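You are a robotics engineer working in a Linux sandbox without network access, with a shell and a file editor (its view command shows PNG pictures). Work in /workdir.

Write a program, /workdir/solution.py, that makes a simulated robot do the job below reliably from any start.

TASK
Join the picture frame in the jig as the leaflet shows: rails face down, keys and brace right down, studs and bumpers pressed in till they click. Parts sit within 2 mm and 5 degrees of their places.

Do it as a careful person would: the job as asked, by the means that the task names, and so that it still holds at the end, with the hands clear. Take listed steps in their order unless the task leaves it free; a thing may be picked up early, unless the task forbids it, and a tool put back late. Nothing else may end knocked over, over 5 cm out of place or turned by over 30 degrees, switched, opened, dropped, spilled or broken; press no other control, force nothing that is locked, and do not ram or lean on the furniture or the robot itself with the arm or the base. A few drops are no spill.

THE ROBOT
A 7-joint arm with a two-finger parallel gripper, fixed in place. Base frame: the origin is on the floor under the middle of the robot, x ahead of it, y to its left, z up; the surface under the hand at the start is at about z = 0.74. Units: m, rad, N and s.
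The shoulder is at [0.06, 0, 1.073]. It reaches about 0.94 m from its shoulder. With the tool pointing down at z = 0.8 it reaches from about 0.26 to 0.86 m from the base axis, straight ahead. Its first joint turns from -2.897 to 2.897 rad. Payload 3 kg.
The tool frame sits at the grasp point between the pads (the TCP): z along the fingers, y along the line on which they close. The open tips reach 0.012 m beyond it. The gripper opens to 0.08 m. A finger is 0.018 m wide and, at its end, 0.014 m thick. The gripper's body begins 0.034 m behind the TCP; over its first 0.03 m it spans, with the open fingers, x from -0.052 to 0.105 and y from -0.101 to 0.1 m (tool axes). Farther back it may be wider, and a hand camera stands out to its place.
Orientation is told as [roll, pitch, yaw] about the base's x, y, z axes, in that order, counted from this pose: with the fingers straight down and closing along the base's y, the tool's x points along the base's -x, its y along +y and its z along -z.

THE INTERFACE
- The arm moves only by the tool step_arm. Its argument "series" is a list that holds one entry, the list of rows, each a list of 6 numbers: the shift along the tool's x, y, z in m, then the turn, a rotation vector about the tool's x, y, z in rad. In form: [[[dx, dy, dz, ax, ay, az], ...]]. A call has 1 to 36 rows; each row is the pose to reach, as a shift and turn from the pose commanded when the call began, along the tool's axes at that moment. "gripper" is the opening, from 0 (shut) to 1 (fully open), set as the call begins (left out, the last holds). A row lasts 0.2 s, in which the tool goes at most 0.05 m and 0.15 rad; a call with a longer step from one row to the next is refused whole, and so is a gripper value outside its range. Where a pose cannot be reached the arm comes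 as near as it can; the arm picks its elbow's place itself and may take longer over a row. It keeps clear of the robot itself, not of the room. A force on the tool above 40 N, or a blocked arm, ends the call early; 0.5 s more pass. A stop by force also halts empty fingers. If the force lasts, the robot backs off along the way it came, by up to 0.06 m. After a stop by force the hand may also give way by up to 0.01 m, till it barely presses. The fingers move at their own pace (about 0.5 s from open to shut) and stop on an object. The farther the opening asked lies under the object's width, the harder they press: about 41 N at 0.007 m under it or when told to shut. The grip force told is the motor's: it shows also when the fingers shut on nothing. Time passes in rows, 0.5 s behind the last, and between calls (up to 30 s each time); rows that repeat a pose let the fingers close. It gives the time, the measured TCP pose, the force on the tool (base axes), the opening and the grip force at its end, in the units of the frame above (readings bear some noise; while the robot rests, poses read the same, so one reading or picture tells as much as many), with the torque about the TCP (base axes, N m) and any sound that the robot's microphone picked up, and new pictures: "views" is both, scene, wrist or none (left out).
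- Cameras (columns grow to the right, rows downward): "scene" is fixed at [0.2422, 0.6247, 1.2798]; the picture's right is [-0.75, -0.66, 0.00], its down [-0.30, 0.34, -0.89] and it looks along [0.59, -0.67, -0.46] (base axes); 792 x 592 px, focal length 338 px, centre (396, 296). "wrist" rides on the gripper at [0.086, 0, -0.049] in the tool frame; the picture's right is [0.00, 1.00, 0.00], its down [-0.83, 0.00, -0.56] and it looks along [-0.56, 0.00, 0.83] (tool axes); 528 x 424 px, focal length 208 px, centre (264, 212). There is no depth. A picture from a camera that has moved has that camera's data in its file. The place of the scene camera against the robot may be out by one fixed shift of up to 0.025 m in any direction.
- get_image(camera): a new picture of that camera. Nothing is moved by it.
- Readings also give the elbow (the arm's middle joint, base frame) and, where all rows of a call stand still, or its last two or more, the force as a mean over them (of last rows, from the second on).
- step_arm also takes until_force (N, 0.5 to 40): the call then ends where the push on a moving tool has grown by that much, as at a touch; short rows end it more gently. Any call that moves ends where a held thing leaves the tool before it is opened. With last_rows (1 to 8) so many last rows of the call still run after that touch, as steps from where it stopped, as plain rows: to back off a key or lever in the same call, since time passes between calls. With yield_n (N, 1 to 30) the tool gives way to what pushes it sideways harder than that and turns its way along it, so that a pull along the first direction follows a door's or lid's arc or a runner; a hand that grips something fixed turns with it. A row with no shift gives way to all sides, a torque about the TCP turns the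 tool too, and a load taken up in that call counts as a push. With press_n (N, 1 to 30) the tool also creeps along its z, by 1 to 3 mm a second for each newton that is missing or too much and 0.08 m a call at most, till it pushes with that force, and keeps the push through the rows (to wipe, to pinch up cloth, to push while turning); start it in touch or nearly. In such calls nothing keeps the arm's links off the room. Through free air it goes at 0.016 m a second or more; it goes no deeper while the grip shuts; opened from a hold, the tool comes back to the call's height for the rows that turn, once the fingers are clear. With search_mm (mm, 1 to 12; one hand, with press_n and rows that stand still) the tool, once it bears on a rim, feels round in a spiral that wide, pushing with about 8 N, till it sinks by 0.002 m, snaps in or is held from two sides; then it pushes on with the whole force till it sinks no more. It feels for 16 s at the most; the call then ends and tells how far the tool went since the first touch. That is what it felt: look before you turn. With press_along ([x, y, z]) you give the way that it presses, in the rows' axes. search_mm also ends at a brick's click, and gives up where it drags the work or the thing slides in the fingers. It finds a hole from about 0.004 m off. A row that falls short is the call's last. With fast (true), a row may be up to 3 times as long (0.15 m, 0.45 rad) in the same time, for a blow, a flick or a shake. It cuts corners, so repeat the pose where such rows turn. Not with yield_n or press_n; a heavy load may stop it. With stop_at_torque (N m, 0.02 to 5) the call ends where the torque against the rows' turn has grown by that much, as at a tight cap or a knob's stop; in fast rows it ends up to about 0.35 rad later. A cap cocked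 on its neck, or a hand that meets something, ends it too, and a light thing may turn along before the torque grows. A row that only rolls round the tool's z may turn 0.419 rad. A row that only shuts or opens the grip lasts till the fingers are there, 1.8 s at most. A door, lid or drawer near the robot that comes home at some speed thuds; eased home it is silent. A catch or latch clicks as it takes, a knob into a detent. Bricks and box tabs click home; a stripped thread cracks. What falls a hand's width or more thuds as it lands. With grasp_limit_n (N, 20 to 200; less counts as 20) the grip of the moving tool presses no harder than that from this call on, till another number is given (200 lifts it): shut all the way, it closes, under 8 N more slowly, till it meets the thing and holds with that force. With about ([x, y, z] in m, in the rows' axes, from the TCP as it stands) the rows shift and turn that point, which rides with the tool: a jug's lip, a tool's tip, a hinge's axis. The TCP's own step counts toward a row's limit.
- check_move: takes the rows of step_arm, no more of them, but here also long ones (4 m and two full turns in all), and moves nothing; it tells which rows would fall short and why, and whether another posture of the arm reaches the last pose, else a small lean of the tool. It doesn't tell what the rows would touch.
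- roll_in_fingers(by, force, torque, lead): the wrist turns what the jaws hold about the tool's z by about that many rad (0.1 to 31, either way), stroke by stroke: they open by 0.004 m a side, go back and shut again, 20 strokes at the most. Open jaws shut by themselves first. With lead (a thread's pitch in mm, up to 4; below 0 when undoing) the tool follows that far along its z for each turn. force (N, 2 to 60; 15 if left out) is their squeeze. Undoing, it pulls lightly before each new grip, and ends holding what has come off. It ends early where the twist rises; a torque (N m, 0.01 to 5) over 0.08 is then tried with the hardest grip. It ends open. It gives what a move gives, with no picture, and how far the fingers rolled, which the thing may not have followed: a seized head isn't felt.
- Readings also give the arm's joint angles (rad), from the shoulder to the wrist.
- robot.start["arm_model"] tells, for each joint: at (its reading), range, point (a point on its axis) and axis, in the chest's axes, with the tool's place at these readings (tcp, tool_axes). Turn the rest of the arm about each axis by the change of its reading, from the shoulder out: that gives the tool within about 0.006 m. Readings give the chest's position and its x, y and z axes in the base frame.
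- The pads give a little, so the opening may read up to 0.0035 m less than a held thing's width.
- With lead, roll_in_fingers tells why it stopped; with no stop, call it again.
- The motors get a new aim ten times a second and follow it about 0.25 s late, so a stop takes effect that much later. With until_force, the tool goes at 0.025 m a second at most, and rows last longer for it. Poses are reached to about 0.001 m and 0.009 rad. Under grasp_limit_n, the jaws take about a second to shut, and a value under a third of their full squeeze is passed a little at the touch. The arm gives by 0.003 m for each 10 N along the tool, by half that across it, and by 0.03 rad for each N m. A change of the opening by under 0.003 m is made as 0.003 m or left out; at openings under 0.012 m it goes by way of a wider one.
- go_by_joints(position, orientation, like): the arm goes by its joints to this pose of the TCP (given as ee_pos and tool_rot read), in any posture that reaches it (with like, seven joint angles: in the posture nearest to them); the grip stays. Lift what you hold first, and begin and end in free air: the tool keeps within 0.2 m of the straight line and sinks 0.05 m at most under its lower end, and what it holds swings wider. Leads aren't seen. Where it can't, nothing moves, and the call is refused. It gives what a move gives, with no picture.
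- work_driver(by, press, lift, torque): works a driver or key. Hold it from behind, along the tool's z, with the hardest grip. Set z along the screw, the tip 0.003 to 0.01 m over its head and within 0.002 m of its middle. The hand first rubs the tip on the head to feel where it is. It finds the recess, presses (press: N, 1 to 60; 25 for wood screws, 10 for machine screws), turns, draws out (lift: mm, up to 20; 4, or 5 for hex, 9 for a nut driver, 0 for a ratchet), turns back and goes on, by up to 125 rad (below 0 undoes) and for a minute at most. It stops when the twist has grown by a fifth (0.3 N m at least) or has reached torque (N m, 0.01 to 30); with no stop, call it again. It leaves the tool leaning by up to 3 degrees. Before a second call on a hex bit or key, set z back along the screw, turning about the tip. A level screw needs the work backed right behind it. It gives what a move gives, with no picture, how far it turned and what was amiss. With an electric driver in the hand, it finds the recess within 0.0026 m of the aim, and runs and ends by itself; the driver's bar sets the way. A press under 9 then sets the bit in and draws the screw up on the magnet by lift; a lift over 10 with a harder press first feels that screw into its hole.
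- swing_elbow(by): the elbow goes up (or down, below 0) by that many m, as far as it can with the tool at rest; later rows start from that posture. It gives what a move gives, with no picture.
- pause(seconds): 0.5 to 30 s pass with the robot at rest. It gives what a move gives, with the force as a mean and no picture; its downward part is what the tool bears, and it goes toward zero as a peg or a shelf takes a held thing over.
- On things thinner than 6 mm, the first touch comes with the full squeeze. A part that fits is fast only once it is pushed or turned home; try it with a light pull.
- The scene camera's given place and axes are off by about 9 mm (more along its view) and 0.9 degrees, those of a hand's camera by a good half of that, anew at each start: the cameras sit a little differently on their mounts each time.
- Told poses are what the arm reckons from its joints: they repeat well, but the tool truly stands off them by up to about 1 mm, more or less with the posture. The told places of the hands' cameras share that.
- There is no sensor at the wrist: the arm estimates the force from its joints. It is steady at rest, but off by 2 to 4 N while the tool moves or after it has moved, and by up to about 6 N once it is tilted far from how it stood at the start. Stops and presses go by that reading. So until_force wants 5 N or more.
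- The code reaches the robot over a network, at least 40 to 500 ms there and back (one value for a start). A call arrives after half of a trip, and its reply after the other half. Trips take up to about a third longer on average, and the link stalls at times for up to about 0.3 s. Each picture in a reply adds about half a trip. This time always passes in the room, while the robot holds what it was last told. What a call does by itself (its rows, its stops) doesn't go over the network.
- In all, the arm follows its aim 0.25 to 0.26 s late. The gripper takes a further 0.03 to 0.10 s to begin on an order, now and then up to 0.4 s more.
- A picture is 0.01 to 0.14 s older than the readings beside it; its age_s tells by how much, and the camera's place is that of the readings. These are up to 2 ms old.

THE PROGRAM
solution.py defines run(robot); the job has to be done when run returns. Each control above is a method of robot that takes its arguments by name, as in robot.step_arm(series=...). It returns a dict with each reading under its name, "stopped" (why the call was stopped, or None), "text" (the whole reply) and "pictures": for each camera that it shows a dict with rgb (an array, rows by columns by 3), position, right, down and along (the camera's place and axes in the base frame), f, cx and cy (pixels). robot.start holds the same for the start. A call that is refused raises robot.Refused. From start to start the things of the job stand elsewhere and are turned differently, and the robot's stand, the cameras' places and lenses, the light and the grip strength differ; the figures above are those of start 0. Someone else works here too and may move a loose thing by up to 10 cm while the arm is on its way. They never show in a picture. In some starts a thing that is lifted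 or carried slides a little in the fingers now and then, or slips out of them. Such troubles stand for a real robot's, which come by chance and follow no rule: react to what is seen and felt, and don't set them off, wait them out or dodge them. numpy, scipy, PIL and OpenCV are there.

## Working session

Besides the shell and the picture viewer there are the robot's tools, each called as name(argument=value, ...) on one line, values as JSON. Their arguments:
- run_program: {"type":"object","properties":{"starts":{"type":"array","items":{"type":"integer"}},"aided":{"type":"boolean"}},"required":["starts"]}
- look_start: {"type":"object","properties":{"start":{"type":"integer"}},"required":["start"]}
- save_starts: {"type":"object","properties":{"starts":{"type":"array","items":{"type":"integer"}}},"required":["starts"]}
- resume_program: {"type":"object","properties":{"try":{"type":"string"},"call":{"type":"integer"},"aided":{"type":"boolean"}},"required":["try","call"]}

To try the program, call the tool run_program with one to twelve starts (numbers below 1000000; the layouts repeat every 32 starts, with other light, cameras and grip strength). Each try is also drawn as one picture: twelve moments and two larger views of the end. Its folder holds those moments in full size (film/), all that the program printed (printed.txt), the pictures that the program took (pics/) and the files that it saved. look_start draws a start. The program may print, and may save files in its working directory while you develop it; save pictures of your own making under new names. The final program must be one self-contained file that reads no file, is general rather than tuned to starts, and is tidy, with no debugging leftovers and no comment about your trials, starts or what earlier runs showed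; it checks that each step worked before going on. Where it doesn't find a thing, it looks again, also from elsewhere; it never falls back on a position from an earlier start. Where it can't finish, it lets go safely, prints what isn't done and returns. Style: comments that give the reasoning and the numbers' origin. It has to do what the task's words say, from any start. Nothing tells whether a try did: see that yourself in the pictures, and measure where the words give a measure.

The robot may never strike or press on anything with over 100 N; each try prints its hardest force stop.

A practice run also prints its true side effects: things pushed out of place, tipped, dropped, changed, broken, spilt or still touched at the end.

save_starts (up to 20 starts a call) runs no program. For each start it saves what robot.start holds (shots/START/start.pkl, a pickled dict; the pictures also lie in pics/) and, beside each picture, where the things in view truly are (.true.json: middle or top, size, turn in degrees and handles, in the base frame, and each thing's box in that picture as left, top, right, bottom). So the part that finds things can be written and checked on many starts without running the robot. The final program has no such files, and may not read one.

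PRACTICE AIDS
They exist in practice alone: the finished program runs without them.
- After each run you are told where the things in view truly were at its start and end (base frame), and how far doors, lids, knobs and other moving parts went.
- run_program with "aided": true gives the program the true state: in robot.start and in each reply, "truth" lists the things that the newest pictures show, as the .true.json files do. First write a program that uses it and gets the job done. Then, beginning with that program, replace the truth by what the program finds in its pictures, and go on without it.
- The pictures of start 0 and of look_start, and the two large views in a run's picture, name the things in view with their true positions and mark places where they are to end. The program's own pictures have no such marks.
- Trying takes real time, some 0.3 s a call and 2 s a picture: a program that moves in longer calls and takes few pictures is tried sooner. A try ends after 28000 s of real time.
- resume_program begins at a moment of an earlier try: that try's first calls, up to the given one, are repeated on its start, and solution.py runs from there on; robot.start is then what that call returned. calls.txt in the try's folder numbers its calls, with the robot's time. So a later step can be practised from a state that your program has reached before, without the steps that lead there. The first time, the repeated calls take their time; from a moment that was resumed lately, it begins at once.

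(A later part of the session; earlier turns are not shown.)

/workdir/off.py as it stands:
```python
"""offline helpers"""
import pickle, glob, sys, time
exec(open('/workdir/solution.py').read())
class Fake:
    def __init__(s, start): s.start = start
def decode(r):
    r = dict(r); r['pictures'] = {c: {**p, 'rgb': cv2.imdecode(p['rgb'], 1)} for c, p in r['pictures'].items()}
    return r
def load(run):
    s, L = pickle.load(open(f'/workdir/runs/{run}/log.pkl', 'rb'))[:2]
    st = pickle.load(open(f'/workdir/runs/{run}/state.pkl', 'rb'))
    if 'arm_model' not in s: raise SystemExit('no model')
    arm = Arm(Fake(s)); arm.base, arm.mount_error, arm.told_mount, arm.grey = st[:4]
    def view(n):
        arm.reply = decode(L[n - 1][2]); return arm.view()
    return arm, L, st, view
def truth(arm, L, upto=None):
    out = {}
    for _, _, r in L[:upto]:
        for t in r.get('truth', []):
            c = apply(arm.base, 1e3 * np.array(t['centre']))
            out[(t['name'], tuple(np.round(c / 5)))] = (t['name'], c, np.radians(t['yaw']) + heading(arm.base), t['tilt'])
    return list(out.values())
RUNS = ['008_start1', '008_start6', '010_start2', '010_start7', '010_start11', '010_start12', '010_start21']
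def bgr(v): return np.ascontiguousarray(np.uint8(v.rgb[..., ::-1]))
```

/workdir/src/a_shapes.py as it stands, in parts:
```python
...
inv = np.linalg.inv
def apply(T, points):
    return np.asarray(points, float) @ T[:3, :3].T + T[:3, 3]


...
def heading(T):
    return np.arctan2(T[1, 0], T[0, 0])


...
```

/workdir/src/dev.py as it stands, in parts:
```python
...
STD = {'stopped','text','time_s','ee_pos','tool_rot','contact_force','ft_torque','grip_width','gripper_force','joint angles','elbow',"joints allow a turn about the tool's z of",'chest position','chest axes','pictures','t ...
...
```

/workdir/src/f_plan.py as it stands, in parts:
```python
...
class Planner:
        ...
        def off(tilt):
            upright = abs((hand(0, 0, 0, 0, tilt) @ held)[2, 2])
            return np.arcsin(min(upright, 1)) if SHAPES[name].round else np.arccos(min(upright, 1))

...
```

```bash
cd /workdir && ls runs | tail -5; ls runs/011_start3 runs/011_start3/pics | head -40; awk '/^#1[89][0-9] |^#2[0-9][0-9] /' runs/011_start3/notes.txt | grep -vE "^#[0-9]+   (fit|spot|holes)|found" | awk -F' ' '{print}' | cut -c1-260 | sed -n '30,200p'
```

```text
010_start2
010_start21
010_start28
010_start7
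011_start3
runs/011_start3:
calls.txt
film
film.png
log.pkl
notes.txt
pics
printed.txt
solution.py
state.pkl

runs/011_start3/pics:
000_scene.json
000_scene.png
000_wrist.json
000_wrist.png
001_wrist.json
001_wrist.png
004_wrist.json
004_wrist.png
005_wrist.json
005_wrist.png
006_wrist.json
006_wrist.png
008_wrist.json
008_wrist.png
009_wrist.json
009_wrist.png
011_wrist.json
011_wrist.png
012_wrist.json
012_wrist.png
014_wrist.json
014_wrist.png
015_wrist.json
015_wrist.png
017_wrist.json
017_wrist.png
018_wrist.json
018_wrist.png
#197   run 9 [208.83 -10.82  46.31] -> [208.81 -10.83  46.11] [-1.20 1.10 0.20] 80.00 {}  []
#197 relocate stud [199.58 -19.7    7.65] -> stud [199.48 -19.78   7.68] -139.93 up 0.000 0.63
#197 hold stud direct [-6.26  0.    5.96] yaw -32.66 tilt 49.85 open 29.60 cost 1.37
#198   run 1 [208.81 -10.83  46.11] -> [208.81 -10.83  46.01] [-1.30 1.10 0.10] 29.30 {'gripper': 0.369999999996276}  []
#199   run 2 [208.69 -10.85  34.83] -> [208.21 -11.34  34.71] [-0.70 -0.10 1.30] 29.30 {}  []
#200   run 8 [208.69 -10.85  16.31] -> [209.51 -10.25  16.71] [-0.90 0.00 1.20] 29.30 {'until_force': 8}  []
#201   run 4 [209.51 -10.25  16.71] -> [209.51 -10.25  16.71] [-0.70 0.00 1.40] 14.50 {'gripper': 0.0}  []
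#201 grip 14.50 15.60 31.30 [-0.34 -0.14 -1.03  0.   -0.    0.  ]
#202   run 3 [209.51 -10.25  28.71] -> [209.41 -10.74  28.61] [-0.60 0.90 -0.70] 14.50 {}  []
#203   run 30 [-47.71 -64.67  70.  ] -> [-47.65 -65.86  68.87] [-0.70 -0.50 1.30] 14.50 {}  []
#204   run 11 [-121.18  -80.08   64.12] -> [-121.21  -80.54   63.98] [-0.70 0.00 0.90] 14.50 {}  []
#204   rail short rail [-0.06 -0.6 ] -0.24 1.00 34
#204 in hand stud kept 0.44 new 0.66 [-3.24  0.18  1.71] [-0.11  0.88  0.09]
#204   place [-0.6   0.06]
#205   run 8 [-99.01  12.29  66.56] -> [-99.74  12.31  66.23] [0.30 -1.20 0.50] 14.50 {}  []
#206   run 4 [-99.01  12.29  60.56] -> [-99.25  13.51  61.13] [-0.20 0.30 0.00] 14.50 {}  []
#206 over [ 0.46 -0.55 -1.17 -0.   -0.    0.  ]
#207   run 8 [-99.01  12.29  53.56] -> [-98.65  12.61  57.93] [0.00 0.00 1.90] 14.50 {'until_force': 6} stopped in row 7: the force on the tool changed by as much a [('stopped in row 7', "the force on the tool changed by as much as was asked; the commanded pos
#207 left 4.40 [-2.57  0.25 -3.56 -0.   -0.    0.  ]
#208   run 3 [-98.65  12.61  57.93] -> [-101.34    9.7    55.13] [0.30 0.40 6.40] 14.80 {'press_n': 8, 'search_mm': 2.5, 'press_along': [0.6575265904627241, 0.001481781629824851, 0.7534298820445514]}  [('the tool went since the first touch', [-0.0031, 0.0026, 
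#208 searched [-3.37 -1.59  0.85 -0.02 -0.   -0.03] ue: [0.37, 0.14, 0.05] | grip_width: 0.0148 | gripper_force: 31.1 | joint angles: [-0.199, 1.169, 0.651, 1.103, -0.253, 1.653, -2.55] | elbow: [0.38, -0.0132, 1.136] | joints allow a turn about the tool's z o
#209   run 4 [-101.34    9.7    55.13] -> [-101.34    9.7    55.23] [-0.30 -0.30 -0.50] 20.60 {'gripper': 0.26}  []
#210   run 3 [-101.34    9.7    80.23] -> [-100.94    9.32   77.93] [0.00 0.30 0.90] 20.60 {}  []
#211   run 28 [-102.1     0.06   73.3 ] -> [-102.81   -0.39   73.04] [-1.50 0.00 -0.20] 0.00 {'gripper': 0.0}  []
#212   run 10 [-102.1     0.06   59.3 ] -> [-101.11   -0.09   59.64] [-0.40 0.10 -0.20] 0.00 {'until_force': 6}  []
#212 touch -1.66
#213   run 10 [-101.11   -0.09   59.64] -> [-101.63    5.     50.54] [3.50 0.00 24.70] 0.00 {'press_n': 25}  []
#213 pressed -10.76 [3.50 0.00 24.70]
#214   run 5 [-101.63    5.     70.54] -> [-101.52    0.4    56.44] [-0.10 2.00 1.00] 0.00 {}  []
#215   run 5 [-103.22   82.45   79.12] -> [-103.22   82.21   79.4 ] [-2.00 -0.50 0.30] 80.00 {'gripper': 1.0}  []
#215 SEATED stud [ 1.67  3.86 -0.01 -0.   -0.   -0.  ] -0.27
#216   run 1 [-103.22   82.21   90.  ] -> [-103.01   81.62   90.  ] [-1.50 -0.10 0.40] 80.00 {}  []
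#216 hold stud direct [0.  0.  3.3] yaw 22.09 tilt 0.00 open 29.60 cost 0.81
#217   run 12 [242.28 -87.55  56.72] -> [242.6  -87.04  56.65] [-1.00 0.00 1.70] 80.00 {'gripper': 1.0}  []
#217 relocate stud [ 244.  -170.     3.3] -> stud [ 238.18 -169.6    -1.3 ] 176.54 up 0.000 0.66
#217 hold stud indirect [ -0.  -12.3   6.1] yaw 14.46 tilt 0.00 open 38.60 cost 4.27
#218   run 5 [ 238.18 -169.6    34.8 ] -> [ 237.4  -169.37   35.09] [0.00 0.40 0.30] 80.00 {}  []
#218 relocate stud [ 238.18 -169.6    -1.3 ] -> stud [ 238.25 -169.61   -1.09] 176.64 up 0.000 0.53
#218 hold stud indirect [ -0.   -12.3    5.99] yaw 14.69 tilt 0.00 open 38.60 cost 4.27
#219   run 1 [ 237.4  -169.37   35.09] -> [ 237.4  -169.27   35.09] [0.00 0.40 0.30] 38.30 {'gripper': 0.48254611317542706}  []
#220   run 2 [ 238.25 -169.61   34.83] -> [ 238.5  -169.97   35.39] [-0.30 0.40 0.60] 38.30 {}  []
#221   run 13 [ 238.25 -169.61    4.91] -> [ 238.5  -168.58    4.69] [-2.80 0.70 2.10] 38.30 {'until_force': 8}  []
#222   run 4 [ 238.5  -168.58    4.69] -> [ 238.4  -168.68    4.59] [-2.80 0.80 2.00] 24.40 {'gripper': 0.0}  []
#222 grip 24.40 24.60 31.10 [-0.94 -0.04  0.32  0.   -0.   -0.  ]
#223   run 3 [ 238.4  -168.68   16.59] -> [ 238.4  -169.18   16.59] [-2.10 0.00 0.80] 24.40 {}  []
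#223 lay down stud [245.08 -20.    16.35] 106.79 49.27
#224   run 22 [245.08 -20.    24.35] -> [244.63 -19.16  24.51] [0.10 1.00 1.50] 24.40 {}  []
#225   run 6 [245.08 -20.    16.05] -> [245.33 -20.76  16.01] [0.60 2.10 1.50] 24.40 {'until_force': 5}  []
#226   run 4 [245.33 -20.76  16.01] -> [245.33 -20.86  16.11] [0.50 2.10 1.70] 38.30 {'gripper': 0.4800000000000001}  []
#227   run 3 [245.33 -20.86  41.11] -> [244.84 -20.85  40.91] [-0.90 2.00 1.20] 38.30 {}  []
#228   run 2 [244.84 -20.85  90.  ] -> [244.74 -21.62  89.91] [0.40 1.30 0.00] 38.30 {}  []
#229   run 21 [244.74 -21.62 150.  ] -> [244.35 -21.29 150.31] [-1.20 0.80 1.00] 38.30 {}  []
#230   elbow [-0.29  0.37  0.    2.04 -0.    0.73  0.01] [-0.30 0.37 0.00 2.04 -0.00 0.73 0.01] 
#230 hold stud direct [ 4.71 -0.    7.5 ] yaw 196.93 tilt -29.79 open 29.60 cost 1.53
#231   run 23 [250.6  -90.42  70.63] -> [250.81 -91.02  70.75] [-1.10 -0.10 0.10] 80.00 {'gripper': 1.0}  []
#232   run 6 [ 251.74 -102.45   56.72] -> [ 251.34 -102.12   55.95] [0.40 0.00 0.60] 80.00 {'gripper': 1.0}  []
#232 relocate stud [250.  -20.    7.8] -> stud [251.06 -21.4    7.93] 90.30 up -0.000 0.74
#232 hold stud direct [4.71 0.   7.5 ] yaw 197.62 tilt -29.79 open 29.60 cost 1.53
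#233   run 7 [250.94  -9.46  46.77] -> [251.21  -9.63  47.4 ] [0.20 0.10 0.80] 80.00 {}  []
#233 relocate stud [251.06 -21.4    7.93] -> stud [250.96 -21.39   8.14] 90.47 up -0.000 0.69
#233 hold stud direct [ 4.71 -0.    7.5 ] yaw 197.95 tilt -29.79 open 29.60 cost 1.53
#234   run 1 [251.21  -9.63  47.4 ] -> [251.31  -9.63  47.4 ] [0.20 0.20 0.80] 29.30 {'gripper': 0.3699999999991608}  []
#235   run 2 [250.77  -9.45  34.83] -> [250.51  -8.94  34.4 ] [-0.30 0.30 0.30] 29.30 {}  []
#236   run 7 [250.77  -9.45  16.98] -> [250.81  -9.84  16.81] [0.80 0.40 1.30] 29.30 {'until_force': 8}  []
#237   run 4 [250.81  -9.84  16.81] -> [250.91  -9.74  17.01] [0.60 0.30 1.70] 14.50 {'gripper': 0.0}  []
#237 grip 14.50 15.60 31.40 [-0.27  0.13  0.12 -0.    0.   -0.01]
#238   run 3 [250.91  -9.74  29.01] -> [251.31  -9.34  29.2 ] [0.40 0.30 0.80] 14.50 {}  []
#239   run 26 [195.61  27.24  53.74] -> [195.32  27.24  54.19] [0.20 -0.30 -0.40] 14.50 {}  []
#240   run 13 [172.04  42.71  64.12] -> [171.98  42.78  63.49] [-0.10 0.90 0.30] 14.50 {}  []
#240   rail short rail [0.66 0.76] -0.00 1.00 40
#240 in hand stud kept 0.49 new 0.76 [-7.69  0.21  6.72] [-0.01  9.62 -0.02]
#240   place [-0.76  0.66]
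#241   run 21 [96.32  8.72 77.04] -> [96.47  8.3  77.11] [-0.80 2.00 1.40] 14.50 {}  []
#242   run 5 [96.32  8.72 71.04] -> [96.47  8.8  71.31] [0.10 0.20 2.10] 14.50 {}  []
#242 over [ 0.21 -0.17 -0.17 -0.   -0.   -0.  ]
#243   run 8 [96.32  8.72 64.04] -> [96.36  9.   63.71] [-0.60 2.10 2.10] 14.50 {'until_force': 6}  []
#243 left 0.44 [-0.4  -0.18  0.04  0.    0.01  0.  ]
#244   run 4 [96.36  9.   63.71] -> [96.36  9.   63.81] [-0.70 2.10 2.20] 20.60 {'gripper': 0.25625}  []
#245   run 3 [96.36  9.   88.81] -> [96.27  8.61 88.61] [0.40 1.80 1.40] 20.60 {}  []
#246   run 11 [100.74   0.66  73.3 ] -> [100.89   0.61  74.52] [0.80 0.40 0.20] 0.00 {'gripper': 0.0}  []
#247   run 11 [100.74   0.66  59.3 ] -> [100.88   0.81  58.02] [-1.60 0.40 0.00] 0.00 {'until_force': 6}  []
#247 touch -3.28
#248   run 10 [100.88   0.81  58.02] -> [101.18   2.3   44.92] [-1.00 -0.60 2.60] 0.30 {'press_n': 25} stopped in row 7: the force on the tool passed its limit at  [('stops so far', '1, the hardest at 40 N') ('stopped in row 7', 'the force on the tool passed i
#248 pressed -16.38 [-1.00 -0.60 2.60]
#249   run 5 [101.18   2.3   64.92] -> [100.88   2.21  64.22] [-1.00 -0.80 -0.90] 0.00 {}  [('stops so far', '1, the hardest at 40 N')]
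#250   run 5 [99.78 82.45 79.12] -> [100.58  82.62  79.07] [-0.40 1.50 0.10] 80.00 {'gripper': 1.0}  [('stops so far', '1, the hardest at 40 N')]
#250 SEATED stud [ 3.9   3.6   0.01 -0.    0.   -0.  ] -0.22
#251   run 1 [100.58  82.62  90.  ] -> [100.39  82.22  89.67] [-0.20 0.70 -0.10] 80.00 {}  [('stops so far', '1, the hardest at 40 N')]
#251 hold bumper direct [-0.   0.   3.3] yaw 48.24 tilt 0.00 open 31.98 cost 0.88
#252   run 13 [-256.36  -83.14   61.51] -> [-257.31  -81.58   62.3 ] [0.20 0.10 0.80] 80.00 {'gripper': 1.0}  [('stops so far', '1, the hardest at 40 N')]
#252 relocate bumper [-176.28 -102.81   10.1 ] -> bumper [-175.99 -102.26   10.18] 0.00 up 1.000 0.89
#252 hold bumper direct [-0.  -0.   3.3] yaw 48.29 tilt 0.00 open 31.98 cost 0.88
#253   run 5 [-175.99 -102.26   53.78] -> [-175.26 -102.48   53.9 ] [-0.70 0.70 0.20] 80.00 {}  [('stops so far', '1, the hardest at 40 N')]
#253 relocate bumper [-175.99 -102.26   10.18] -> bumper [-175.98 -102.32    9.72] -0.00 up 1.000 0.82
#253 hold bumper direct [-0.  -0.   3.3] yaw 48.29 tilt 0.00 open 31.98 cost 0.88
#254   run 1 [-175.26 -102.48   53.9 ] -> [-175.66 -102.18   53.9 ] [-0.60 0.70 0.30] 31.60 {'gripper': 0.39969377210487983}  [('stops so far', '1, the hardest at 40 N')]
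#255   run 2 [-175.98 -102.32   39.63] -> [-175.86 -102.19   39.8 ] [-1.70 1.30 0.10] 31.60 {}  [('stops so far', '1, the hardest at 40 N')]
#256   run 7 [-175.98 -102.32   23.32] -> [-176.07 -101.9    23.2 ] [0.10 1.30 0.70] 31.60 {'until_force': 8}  [('stops so far', '1, the hardest at 40 N')]
#257   run 4 [-176.07 -101.9    23.2 ] -> [-176.27 -102.2    23.1 ] [-0.60 1.60 0.50] 15.10 {'gripper': 0.0}  [('stops so far', '1, the hardest at 40 N')]
#257 grip 15.10 17.98 30.60 [-0.3  -0.04  0.22 -0.   -0.   -0.  ]
#258   run 3 [-176.27 -102.2    35.1 ] -> [-176.16 -102.19   34.7 ] [-0.50 1.30 0.50] 15.10 {}  [('stops so far', '1, the hardest at 40 N')]
#259   run 12 [-104.71   -0.96   64.12] -> [-104.31   -1.1    64.14] [-0.90 0.90 0.70] 15.10 {}  [('stops so far', '1, the hardest at 40 N')]
#259   rail bottom rail [-0.76  0.43] 1.10 0.89 55
#259   rail short rail [-0.08 -0.69] -0.58 1.00 16
#259 in hand bumper kept 0.33 new 0.55 [-4.12  0.35  5.12] [ -0.69 -16.28  -0.08]
#259   place [-0.76  0.36]
#260   run 5 [-61.84 -72.23  70.53] -> [-62.13 -72.19  70.67] [0.30 -0.30 0.40] 15.10 {}  [('stops so far', '1, the hardest at 40 N')]
#261   run 5 [-61.84 -72.23  64.53] -> [-61.93 -72.59  64.57] [0.30 0.90 0.30] 15.10 {}  [('stops so far', '1, the hardest at 40 N')]
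#261 over [ 0.28  0.26  0.03  0.   -0.    0.  ]
#262   run 8 [-61.84 -72.23  57.53] -> [-61.94 -72.    57.37] [-0.30 0.60 0.10] 15.10 {'until_force': 6}  [('stops so far', '1, the hardest at 40 N')]
#262 left 0.29 [-0.28 -0.03  0.08 -0.01  0.   -0.  ]
#263   run 4 [-61.94 -72.    57.37] -> [-61.94 -72.    57.47] [-0.30 0.60 0.20] 21.20 {'gripper': 0.26375000000000004}  [('stops so far', '1, the hardest at 40 N')]
#264   run 3 [-61.94 -72.    82.47] -> [-61.63 -72.38  82.47] [-0.80 1.50 1.70] 21.20 {}  [('stops so far', '1, the hardest at 40 N')]
#265   run 7 [-62.76 -71.14  68.9 ] -> [-63.24 -70.    68.77] [-0.60 -0.70 1.50] 0.00 {'gripper': 0.0}  [('stops so far', '1, the hardest at 40 N')]
#266   run 10 [-62.76 -71.14  54.9 ] -> [-62.84 -71.1   62.37] [-1.00 0.10 2.80] 0.00 {'until_force': 6} stopped in row 7: the force on the tool changed by as much a [('stops so far', '1, the hardest at 40 N') ('stopped in row 7', "the force on the tool change
#266 touch 5.47
#267   run 10 [-62.84 -71.1   62.37] -> [-62.55 -68.    61.17] [-2.70 -0.70 25.40] 0.00 {'press_n': 25}  [('stops so far', '1, the hardest at 40 N')]
#267 pressed 4.27 [-2.70 -0.70 25.40]
#268   run 5 [-62.55 -68.    81.17] -> [-62.64 -71.09  69.07] [-1.30 1.60 1.60] 0.00 {}  [('stops so far', '1, the hardest at 40 N')]
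#269   run 5 [-63.72  10.95  79.12] -> [-63.64  11.41  79.33] [-1.70 0.50 1.30] 80.00 {'gripper': 1.0}  [('stops so far', '1, the hardest at 40 N')]
#269 SEATED bumper [ 4.06  3.84 -0.    0.   -0.   -0.  ] -0.15
#270   run 1 [-63.64  11.41  90.  ] -> [-63.64  11.31  90.53] [-0.50 0.50 0.80] 80.00 {}  [('stops so far', '1, the hardest at 40 N')]
#270 hold bumper direct [-0.   0.   3.3] yaw -21.19 tilt 0.00 open 31.98 cost 0.90
#271   run 8 [-288.41  -54.61   61.54] -> [-288.88  -53.66   61.69] [0.10 0.10 -0.40] 80.00 {'gripper': 1.0}  [('stops so far', '1, the hardest at 40 N')]
#271 relocate bumper [-265.41 -133.8    10.12] -> bumper [-265.16 -133.29   10.16] 0.00 up 1.000 0.92
#271 hold bumper direct [-0.   0.   3.3] yaw -21.14 tilt 0.00 open 31.98 cost 0.90
#272   run 5 [-265.16 -133.29   53.76] -> [-265.28 -133.6    53.83] [-0.70 -0.10 -0.10] 80.00 {}  [('stops so far', '1, the hardest at 40 N')]
#272 relocate bumper [-265.16 -133.29   10.16] -> bumper [-265.08 -133.3     9.52] -0.00 up 1.000 0.77
#272 hold bumper direct [0.  0.  3.3] yaw -21.14 tilt 0.00 open 31.98 cost 0.90
#273   run 1 [-265.28 -133.6    53.83] -> [-265.18 -133.5    53.83] [-0.70 0.00 -0.10] 32.50 {'gripper': 0.3997049922291474}  [('stops so far', '1, the hardest at 40 N')]
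#274   run 2 [-265.08 -133.3    39.65] -> [-265.09 -133.51   38.83] [-0.80 0.20 -0.30] 32.50 {}  [('stops so far', '1, the hardest at 40 N')]
#275   run 7 [-265.08 -133.3    23.12] -> [-264.49 -132.72   23.33] [-0.60 0.30 1.50] 32.50 {'until_force': 8}  [('stops so far', '1, the hardest at 40 N')]
#276   run 4 [-264.49 -132.72   23.33] -> [-264.79 -133.02   23.53] [-0.30 0.30 1.30] 15.10 {'gripper': 0.0}  [('stops so far', '1, the hardest at 40 N')]
#276 grip 15.10 17.98 30.40 [-0.19 -0.35 -0.4   0.   -0.    0.01]
#277   run 3 [-264.79 -133.02   35.53] -> [-264.59 -133.31   35.23] [0.20 0.50 -0.40] 15.10 {}  [('stops so far', '1, the hardest at 40 N')]
#278   run 12 [39.    7.69 64.12] -> [39.17  7.96 63.32] [-0.90 0.20 1.80] 15.10 {}  [('stops so far', '1, the hardest at 40 N')]
#278   rail bottom rail [-1.04  0.62] 1.12 1.00 57
#278   rail short rail [0.07 0.88] 0.03 0.78 18
#278 in hand bumper kept 0.52 new 0.59 [-3.57  0.22  2.35] [-0.39  1.18  0.  ]
#278   place [-1.04  0.69]
#279   run 3 [ 60.91 -70.62  65.3 ] -> [ 60.66 -70.09  65.66] [-2.10 0.80 0.30] 15.10 {}  [('stops so far', '1, the hardest at 40 N')]
#280   run 5 [ 60.91 -70.62  59.3 ] -> [ 61.16 -70.19  59.56] [-0.30 0.30 2.60] 15.10 {}  [('stops so far', '1, the hardest at 40 N')]
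#280 over [-0.35 -0.35 -0.25 -0.    0.    0.  ]
#281   run 8 [ 60.91 -70.62  52.3 ] -> [ 61.26 -71.    53.06] [0.90 -2.90 3.90] 15.70 {'until_force': 6}  [('stops so far', '1, the hardest at 40 N')]
#281 left 0.91 [ 0.45 -0.24 -0.76  0.01 -0.    0.  ]
#282   run 4 [ 61.26 -71.    53.06] -> [ 61.06 -70.9   51.76] [-0.40 0.40 1.20] 22.00 {'gripper': 0.27125}  [('stops so far', '1, the hardest at 40 N')]
#283   run 3 [ 61.06 -70.9   76.76] -> [ 60.26 -70.79  77.06] [-1.10 1.20 0.80] 22.00 {}  [('stops so far', '1, the hardest at 40 N')]
#284   run 3 [ 60.96 -70.81  68.9 ] -> [ 61.96 -70.79  69.16] [-1.20 -0.40 0.40] 0.00 {'gripper': 0.0}  [('stops so far', '1, the hardest at 40 N')]
#285   run 10 [ 60.96 -70.81  54.9 ] -> [ 60.76 -70.59  58.46] [-1.30 -0.50 1.10] 0.00 {'until_force': 6} stopped in row 10: the force on the tool changed by as much  [('stops so far', '1, the hardest at 40 N') ('stopped in row 10', "the force on the tool chan
#285 touch 1.56
#286   run 10 [ 60.76 -70.59  58.46] -> [ 61.06 -70.19  56.76] [-6.00 0.00 24.80] 0.00 {'press_n': 25}  [('heard', 'snap') ('stops so far', '1, the hardest at 40 N')]
#286 pressed -0.14 [-6.00 0.00 24.80]
#287   run 5 [ 61.06 -70.19  76.76] -> [ 60.56 -71.59  65.56] [-1.40 -0.60 0.90] 0.00 {}  [('stops so far', '1, the hardest at 40 N')]
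#288   run 5 [60.28 10.95 79.12] -> [60.26 10.72 79.42] [-0.90 0.00 -0.60] 80.00 {'gripper': 1.0}  [('stops so far', '1, the hardest at 40 N')]
#288 SEATED bumper [-0.96  1.52 -0.24  0.   -0.    0.  ] 0.92
#289   run 1 [60.26 10.72 90.  ] -> [60.36 11.12 90.32] [-0.90 0.30 0.10] 80.00 {}  [('stops so far', '1, the hardest at 40 N')]
#289 cpu 31.29
```

```bash
cd /workdir && cat t_close.py | head -40; cat > t_inhand.py <<'EOF'
from off import *
arm, L, st, view = load('011_start3')
ims = []
for n in (204, 240, 259, 278):
    v = view(n)
    im = bgr(v)[200:424, 150:380]
    ims.append(cv2.resize(im, None, fx=3, fy=3, interpolation=cv2.INTER_CUBIC))
cv2.imwrite('pics/inhand.png', np.vstack([np.hstack(ims[:2]), np.hstack(ims[2:])]))
EOF
python3 t_inhand.py
```

```text
exec(open('/workdir/off.py').read())
_n=note; fits=[]
note=lambda *a: fits.append(a)
tiles=[]
def overlay(v,name,T,size=72,zoom=2.1):
    sh=SHAPES[name]; c=v.project(apply(T,sh.middle))
    im=cv2.getRectSubPix(bgr(v),(size,size),tuple(c)); im=cv2.resize(im,None,fx=zoom,fy=zoom,interpolation=cv2.INTER_CUBIC)
    for p in (v.project(apply(T,sh.points[v.visible_edges(sh,T,False)]))-c+size/2)*zoom-0.5: 
        if 0<=p[0]<len(im)-1 and 0<=p[1]<len(im)-1: im[int(p[1]+.5),int(p[0]+.5)]=(255,0,255)
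    return im
for run in RUNS:
    arm,L,st,view=load(run); tr=truth(arm,L)
    K=[n for tag,n in st[4] if tag!='survey']; rel=Relief([])
    for a,b in zip(K[::2],K[1::2]):
        vs=[view(a),view(b)]
        aim=vs[1].eye[:2]+(0,86)
        name,c,yaw,tilt=min(tr,key=lambda t:np.hypot(*(t[1][:2]-aim)))
        names=('bumper',) if 'bump' in name else ('key','stud')
        t=time.time(); p=locate_small(names,c[0]+3,c[1]-2,vs,rel,7)
        print(run[9:],name,'T',tilt,'->',p.name,'%.2f T%d'%(p.score,np.degrees(np.arccos(p.pose[2,2].clip(-1,1)))),np.round(p.middle-c,1),'%.1fs'%(time.time()-t),[(a,float(b),float(c)) for a,b,c in fits[-1][1]][:4])
        if 'key' not in name: tiles+= [overlay(v,p.name,p.pose) for v in vs]
while len(tiles)%10: tiles.append(tiles[0]*0)
cv2.imwrite('/tmp/m.png',np.vstack([np.hstack(tiles[i:i+10]) for i in range(0,len(tiles),10)]))
```

View /workdir/pics/inhand.png

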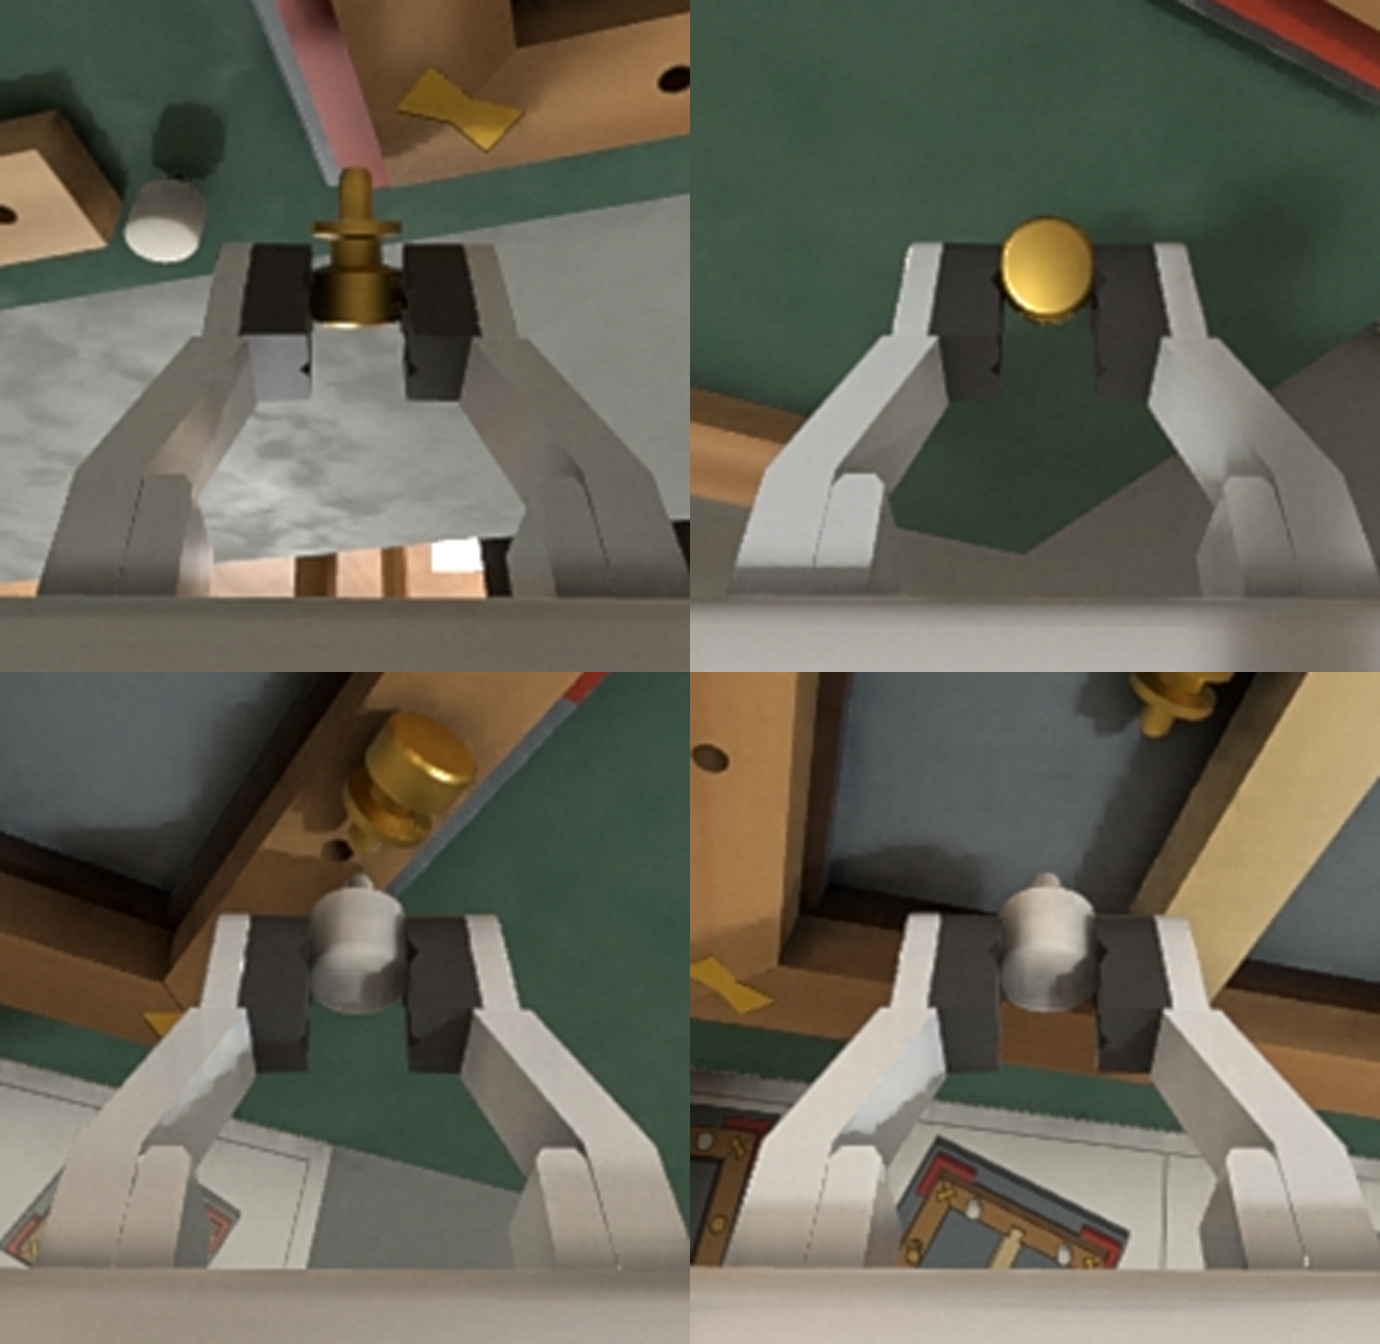

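```bash
cd /workdir && cat > t_txt.py <<'EOF'
from off import *
arm, L, st, view = load(sys.argv[1])
for n, (f, k, r) in enumerate(L, 1):
    if 'search_mm' in k or n in map(int, sys.argv[2:]):
        print(n, {a: b for a, b in r.items() if a not in STD}, r['stopped'], r['time_s'] - L[n-2][2]['time_s'])
EOF
python3 t_txt.py 011_start3 207 248 286; python3 - <<'EOF'
import pickle
s,L=pickle.load(open('/workdir/runs/011_start3/log.pkl','rb'))[:2]
print(L[203][2]['truth'][:3]); print(s['pictures']['wrist']['f'])
print(L[207][2]['text'])
EOF
cat t_plan.py | head -60
```

```text
91 {'the tool went since the first touch': [-0.0008, -0.0006, 0.0004], 'stopped in row 3': 'it sank and bears again, or is held from two sides; the commanded pose is now the measured one'} stopped in row 3: it sank and bears again, or is held from two sides; the commanded pose is now the measured one 4.799999999999983
149 {'the tool went since the first touch': [-0.0009, -0.0008, -0.0073], 'stopped in row 3': 'it sank and bears again, or is held from two sides; the commanded pose is now the measured one'} stopped in row 3: it sank and bears again, or is held from two sides; the commanded pose is now the measured one 3.2999999999999545
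171 {'the tool went since the first touch': [-0.0006, 0.0002, -0.0129], 'stopped in row 3': 'it sank and bears again, or is held from two sides; the commanded pose is now the measured one'} stopped in row 3: it sank and bears again, or is held from two sides; the commanded pose is now the measured one 4.0
207 {'stopped in row 7': "the force on the tool changed by as much as was asked; the commanded pose now lies on the row's line, as far along as the tool got"} stopped in row 7: the force on the tool changed by as much as was asked; the commanded pose now lies on the row's line, as far along as the tool got 2.099999999999966
208 {'the tool went since the first touch': [-0.0031, 0.0026, -0.0028]} None 17.19999999999999
248 {'stops so far': '1, the hardest at 40 N', 'stopped in row 7': 'the force on the tool passed its limit at 40 N (the readings are from after the stop); the commanded pose is now the measured one'} stopped in row 7: the force on the tool passed its limit at 40 N (the readings are from after the stop); the commanded pose is now the measured one 2.1000000000000227
286 {'heard': 'snap', 'stops so far': '1, the hardest at 40 N'} None 2.7000000000000455
[{'name': 'bottom rail', 'centre': [0.586, 0.071, 0.771], 'size': [0.23, 0.032, 0.021], 'yaw': -90.0, 'tilt': 0, 'foot_top_z': [0.761, 0.782]}, {'name': 'plain rail', 'centre': [0.724, 0.071, 0.771], 'size': [0.23, 0.032, 0.021], 'yaw': 90.0, 'tilt': 0, 'foot_top_z': [0.761, 0.782]}, {'name': 'short rail', 'centre': [0.655, 0.17, 0.771], 'size': [0.17, 0.032, 0.021], 'yaw': 180.0, 'tilt': 0, 'foot_top_z': [0.761, 0.782]}]
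207.9
time_s: 455.4
ee_pos: [0.665, 0.1716, 0.8048]
tool_rot: [-0.007, -0.716, 2.922]
contact_force: [0.3, 0.4, 6.4]
mean force: [-0.47, -0.99, 8.86]
ft_torque: [0.37, 0.14, 0.05]
grip_width: 0.0148
gripper_force: 31.1
joint angles: [-0.199, 1.169, 0.651, 1.103, -0.253, 1.653, -2.55]
elbow: [0.38, -0.0132, 1.136]
joints allow a turn about the tool's z of: [5.061, -1.222]
the tool went since the first touch: [-0.0031, 0.0026, -0.0028]
chest position: [-0.0001, 0.0001, 1.0729]
chest axes: [[1.0, 0.0001, 0.0001], [-0.0001, 1.0, 0.0], [-0.0001, 0.0, 1.0]]
exec(open('/workdir/off.py').read())
import json
NM={'bottom rail':'bottom rail','plain rail':'plain rail','short rail':'short rail','dovetail key':'key','pine brace':'brace','hanging stud':'stud','rubber bumper':'bumper'}
def layout(s):
    th={}
    for c in ('scene','wrist'):
        for x in json.load(open(f'shots/{s}/pics/000_{c}.true.json'))['things']: th.setdefault((x['name'],tuple(x['centre'])),x)
    th=list(th.values()); j=[x for x in th if x['name']=='corner jig']; keys=[x for x in th if x['name']=='dovetail key']
    if j: J=flat(*1e3*np.array(j[0]['centre'][:2]),749.3,np.radians(j[0]['yaw']))
    elif len(keys)==4: J=flat(*1e3*np.mean([k['centre'][:2] for k in keys],0),749.3,np.radians(keys[0]['yaw']))@pose(-385,20)
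    else: return None,None
    arm=Arm(Fake(pickle.load(open(f'shots/{s}/start.pkl','rb')))); arm.base=inv(J); parts=[]; rel=Relief([])
    for x in th:
        if x['name'] not in NM: continue
        n=NM[x['name']]; c=apply(arm.base,1e3*np.array(x['centre'])); yaw=np.radians(x['yaw'])-heading(J)
        if 'rail' in n or n=='brace': T=rel.lay(SHAPES[n],resting(n,c[0],c[1],0,yaw+(PI/2 if n=='brace' else 0),UPRIGHT))
        else:
            z=float(np.round(1e3*x['foot_top_z'][0]-749)); T=resting(n,c[0],c[1],z,yaw,UPRIGHT if x['tilt']<10 else UPSIDE_DOWN if x['tilt']>170 else LYING)
        parts.append(Part(n,T))
    return arm,parts
def tl(T): return '%d/%d'%(np.degrees(np.arcsin(-T[2,0]*-1)),np.degrees(arm.wrist_yaw(T)))
for s in map(int,sys.argv[1:]) if len(sys.argv)>1 else range(32):
    arm,loose=layout(s)
    if not arm: continue
    placed=[]; o=''; t=time.time()
    for seat in all_seats():
        c=[p for p in loose if p.name==seat.name]
        if not c: placed.append(Part(seat.name,seat.pose)); continue
        p=min(c,key=lambda p:apart(p.pose,seat.pose)); loose.remove(p)
        pl=Planner(arm,loose+placed); h=pl.direct(p,seat)
        if h:
            S=pl.delivery(p.name,h.held,h.width,seat.entry)[1]
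            if h.cost>3 or abs(h.tool[2,0])>0.2: o+=' %s[%.1f p%.0f %s>%s]'%(p.name[:3],h.cost,(h.opening-h.width)/2,tl(h.tool),tl(seat.entry@S@inv(h.held)))
        else:
            h=pl.indirect(p,seat)
            r=h and pl.rest_stop(p.name,h.held,h.width,seat,p.middle)
            o+=' %s{%s}'%(p.name[:3],'NONE' if not h else tl(h.tool)+'>'+(tl(r[0])+'@%d,%d'%tuple(r[0][:2,3]) if r else 'NOSTOP'))
        placed.append(Part(seat.name,seat.pose))
    print(s,'%.0fs'%(time.time()-t),o,flush=True)
```

```bash
cd /workdir && grep -E "^#(8[6-9]|9[0-8]) " runs/011_start3/notes.txt | cut -c1-200 | grep -v fit; python3 - <<'EOF'
import sys; sys.argv=['x']
exec(open('/workdir/off.py').read())
arm, L, st, view = load('011_start3')
for n in (196,197,203,204,217,218,232,240,259,278):
    r=L[n-1][2]
    arm.reply=r
    for t in r.get('truth',[]):
        if t['name'] in('hanging stud','rubber bumper'):
            c=apply(arm.base,1e3*np.array(t['centre']))
            d=apply(inv(arm.tool),c)
            if np.linalg.norm(d)<110: print(n,t['name'][:7],c.round(1),'in tool',d.round(1),'yaw',round(t['yaw']+np.degrees(heading(arm.base))),'tilt',t['tilt'],t['size'],[k for k in t if k not in('name','centre','size','yaw','tilt','foot_top_z')])
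EOF
```

```text
#86   run 3 [385.42 -93.7   43.43] -> [385.02 -93.8   43.33] [-0.40 -0.40 -0.40] 19.10 {}  []
#87   run 14 [-41.92  -9.48  64.12] -> [-42.19  -8.85  65.24] [-0.20 0.80 0.30] 19.10 {}  []
#87   rail bottom rail [-0.68 -0.41] 0.64 1.00 50
#87   rail short rail [ 0.69 -0.89] -0.89 0.89 36
#87 in hand key kept 0.75 new 0.79 [ 0.33  0.14 -0.38] [-0.14  0.5   0.08]
#87   place [-0.15 -0.82] [-0.19 -1.16]
#88   run 3 [-99.66 -69.43  60.73] -> [-98.74 -69.09  61.18] [-0.50 0.00 -0.40] 19.10 {}  []
#89   run 5 [-99.66 -69.43  54.73] -> [-99.44 -69.49  54.28] [0.90 0.70 0.80] 19.10 {}  []
#89 over [-0.11 -0.2   0.46 -0.   -0.    0.  ]
#90   run 8 [-99.66 -69.43  46.73] -> [-99.04 -68.99  50.28] [-0.30 0.30 1.80] 19.10 {'until_force': 6} stopped in row 7: the force on the tool changed by as much a [('stopped in row 7', "the force on
#90 left 3.62 [-0.75 -0.13 -3.54 -0.   -0.   -0.  ]
#91   run 3 [-99.04 -68.99  50.28] -> [-98.64 -69.7   45.08] [0.00 0.90 0.90] 19.10 {'press_n': 8, 'search_mm': 2.5, 'press_along': [0.0005524703886200394, -0.0017127749774305686, 0.999998380587862]} 
#91 searched [-0.53 -0.91  1.66 -0.01 -0.01  0.  ] 2.206, -0.005, 0.429, 1.108] | elbow: [0.2718, 0.0679, 1.3122] | joints allow a turn about the tool's z of: [1.571, -5.411] | the tool went since the
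#92   run 4 [-98.64 -69.7   45.08] -> [-98.64 -69.7   45.08] [-1.60 1.00 0.60] 25.20 {'gripper': 0.31375}  []
#93   run 3 [-98.64 -69.7   70.08] -> [-98.44 -70.48  70.88] [-1.40 0.40 -0.10] 25.20 {}  []
#94   run 7 [-99.82 -69.58  61.3 ] -> [-100.24  -69.29   60.48] [-0.10 -0.90 -0.50] 0.00 {'gripper': 0.0}  []
#95   run 12 [-99.82 -69.58  43.3 ] -> [-99.24 -69.5   44.58] [-0.70 -0.80 0.60] 0.00 {'until_force': 6} stopped in row 12: the force on the tool changed by as much  [('stopped in row 12', "the force 
#95 touch -0.72
#96   run 10 [-99.24 -69.5   44.58] -> [-99.34 -69.3   44.58] [-10.10 -3.50 25.40] 0.00 {'press_n': 25}  []
#96 pressed -0.72 [-10.10 -3.50 25.40]
#97   run 5 [-99.34 -69.3   64.58] -> [-99.54 -69.29  53.68] [-0.10 0.90 1.00] 0.00 {}  []
#98   run 5 [-100.72   13.45   79.12] -> [-100.84   13.02   79.43] [-0.10 0.20 0.70] 80.00 {'gripper': 1.0}  []
#98 SEATED key [-0.26 -0.38 -0.09  0.    0.   -0.  ] 0.76
196 hanging [200.3 -19.6   7.3] in tool [82.4 -1.8 49.6] yaw -45 tilt 90 [0.016, 0.016, 0.025] []
197 hanging [200.3 -19.6   7.3] in tool [-21.9  -0.6  34.3] yaw -45 tilt 90 [0.016, 0.016, 0.025] []
203 hanging [-43.6 -64.2  53.4] in tool [ 1.3  0.5 16.1] yaw 43 tilt 51 [0.016, 0.016, 0.025] []
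204 hanging [-121.5  -79.4   48.4] in tool [ 1.1 -0.6 15.6] yaw 87 tilt 40 [0.016, 0.016, 0.025] []
204 rubber  [-175.5 -102.5    9.4] in tool [-35.2 -46.6  54.7] yaw -44 tilt 0 [0.018, 0.018, 0.021] []
217 hanging [ 238.7 -169.5   -1.6] in tool [82.8  4.4 57.7] yaw -32 tilt 90 [0.016, 0.016, 0.025] []
218 hanging [ 238.7 -169.5   -1.6] in tool [-0.2 -1.4 36.7] yaw -32 tilt 90 [0.016, 0.016, 0.025] []
232 hanging [251.3 -21.4   7.3] in tool [80.7 -0.7 48.6] yaw 180 tilt 90 [0.016, 0.016, 0.025] []
240 hanging [176.2  44.4  49.3] in tool [-4.5 -0.6 14.2] yaw -32 tilt 60 [0.016, 0.016, 0.025] []
259 hanging [-99.7 -23.3  40.4] in tool [21.4  7.  23.9] yaw 2 tilt 90 [0.016, 0.016, 0.025] []
259 rubber  [-103.7   -2.3   51.3] in tool [ 1.3  0.1 12.8] yaw -89 tilt 2 [0.018, 0.018, 0.021] []
278 rubber  [39.3  7.  49.3] in tool [ 0.9  0.2 14. ] yaw 241 tilt 1 [0.018, 0.018, 0.021] []
278 hanging [ 24.4 -30.   19.3] in tool [32.9 24.2 43.9] yaw 177 tilt 90 [0.016, 0.016, 0.025] []
```

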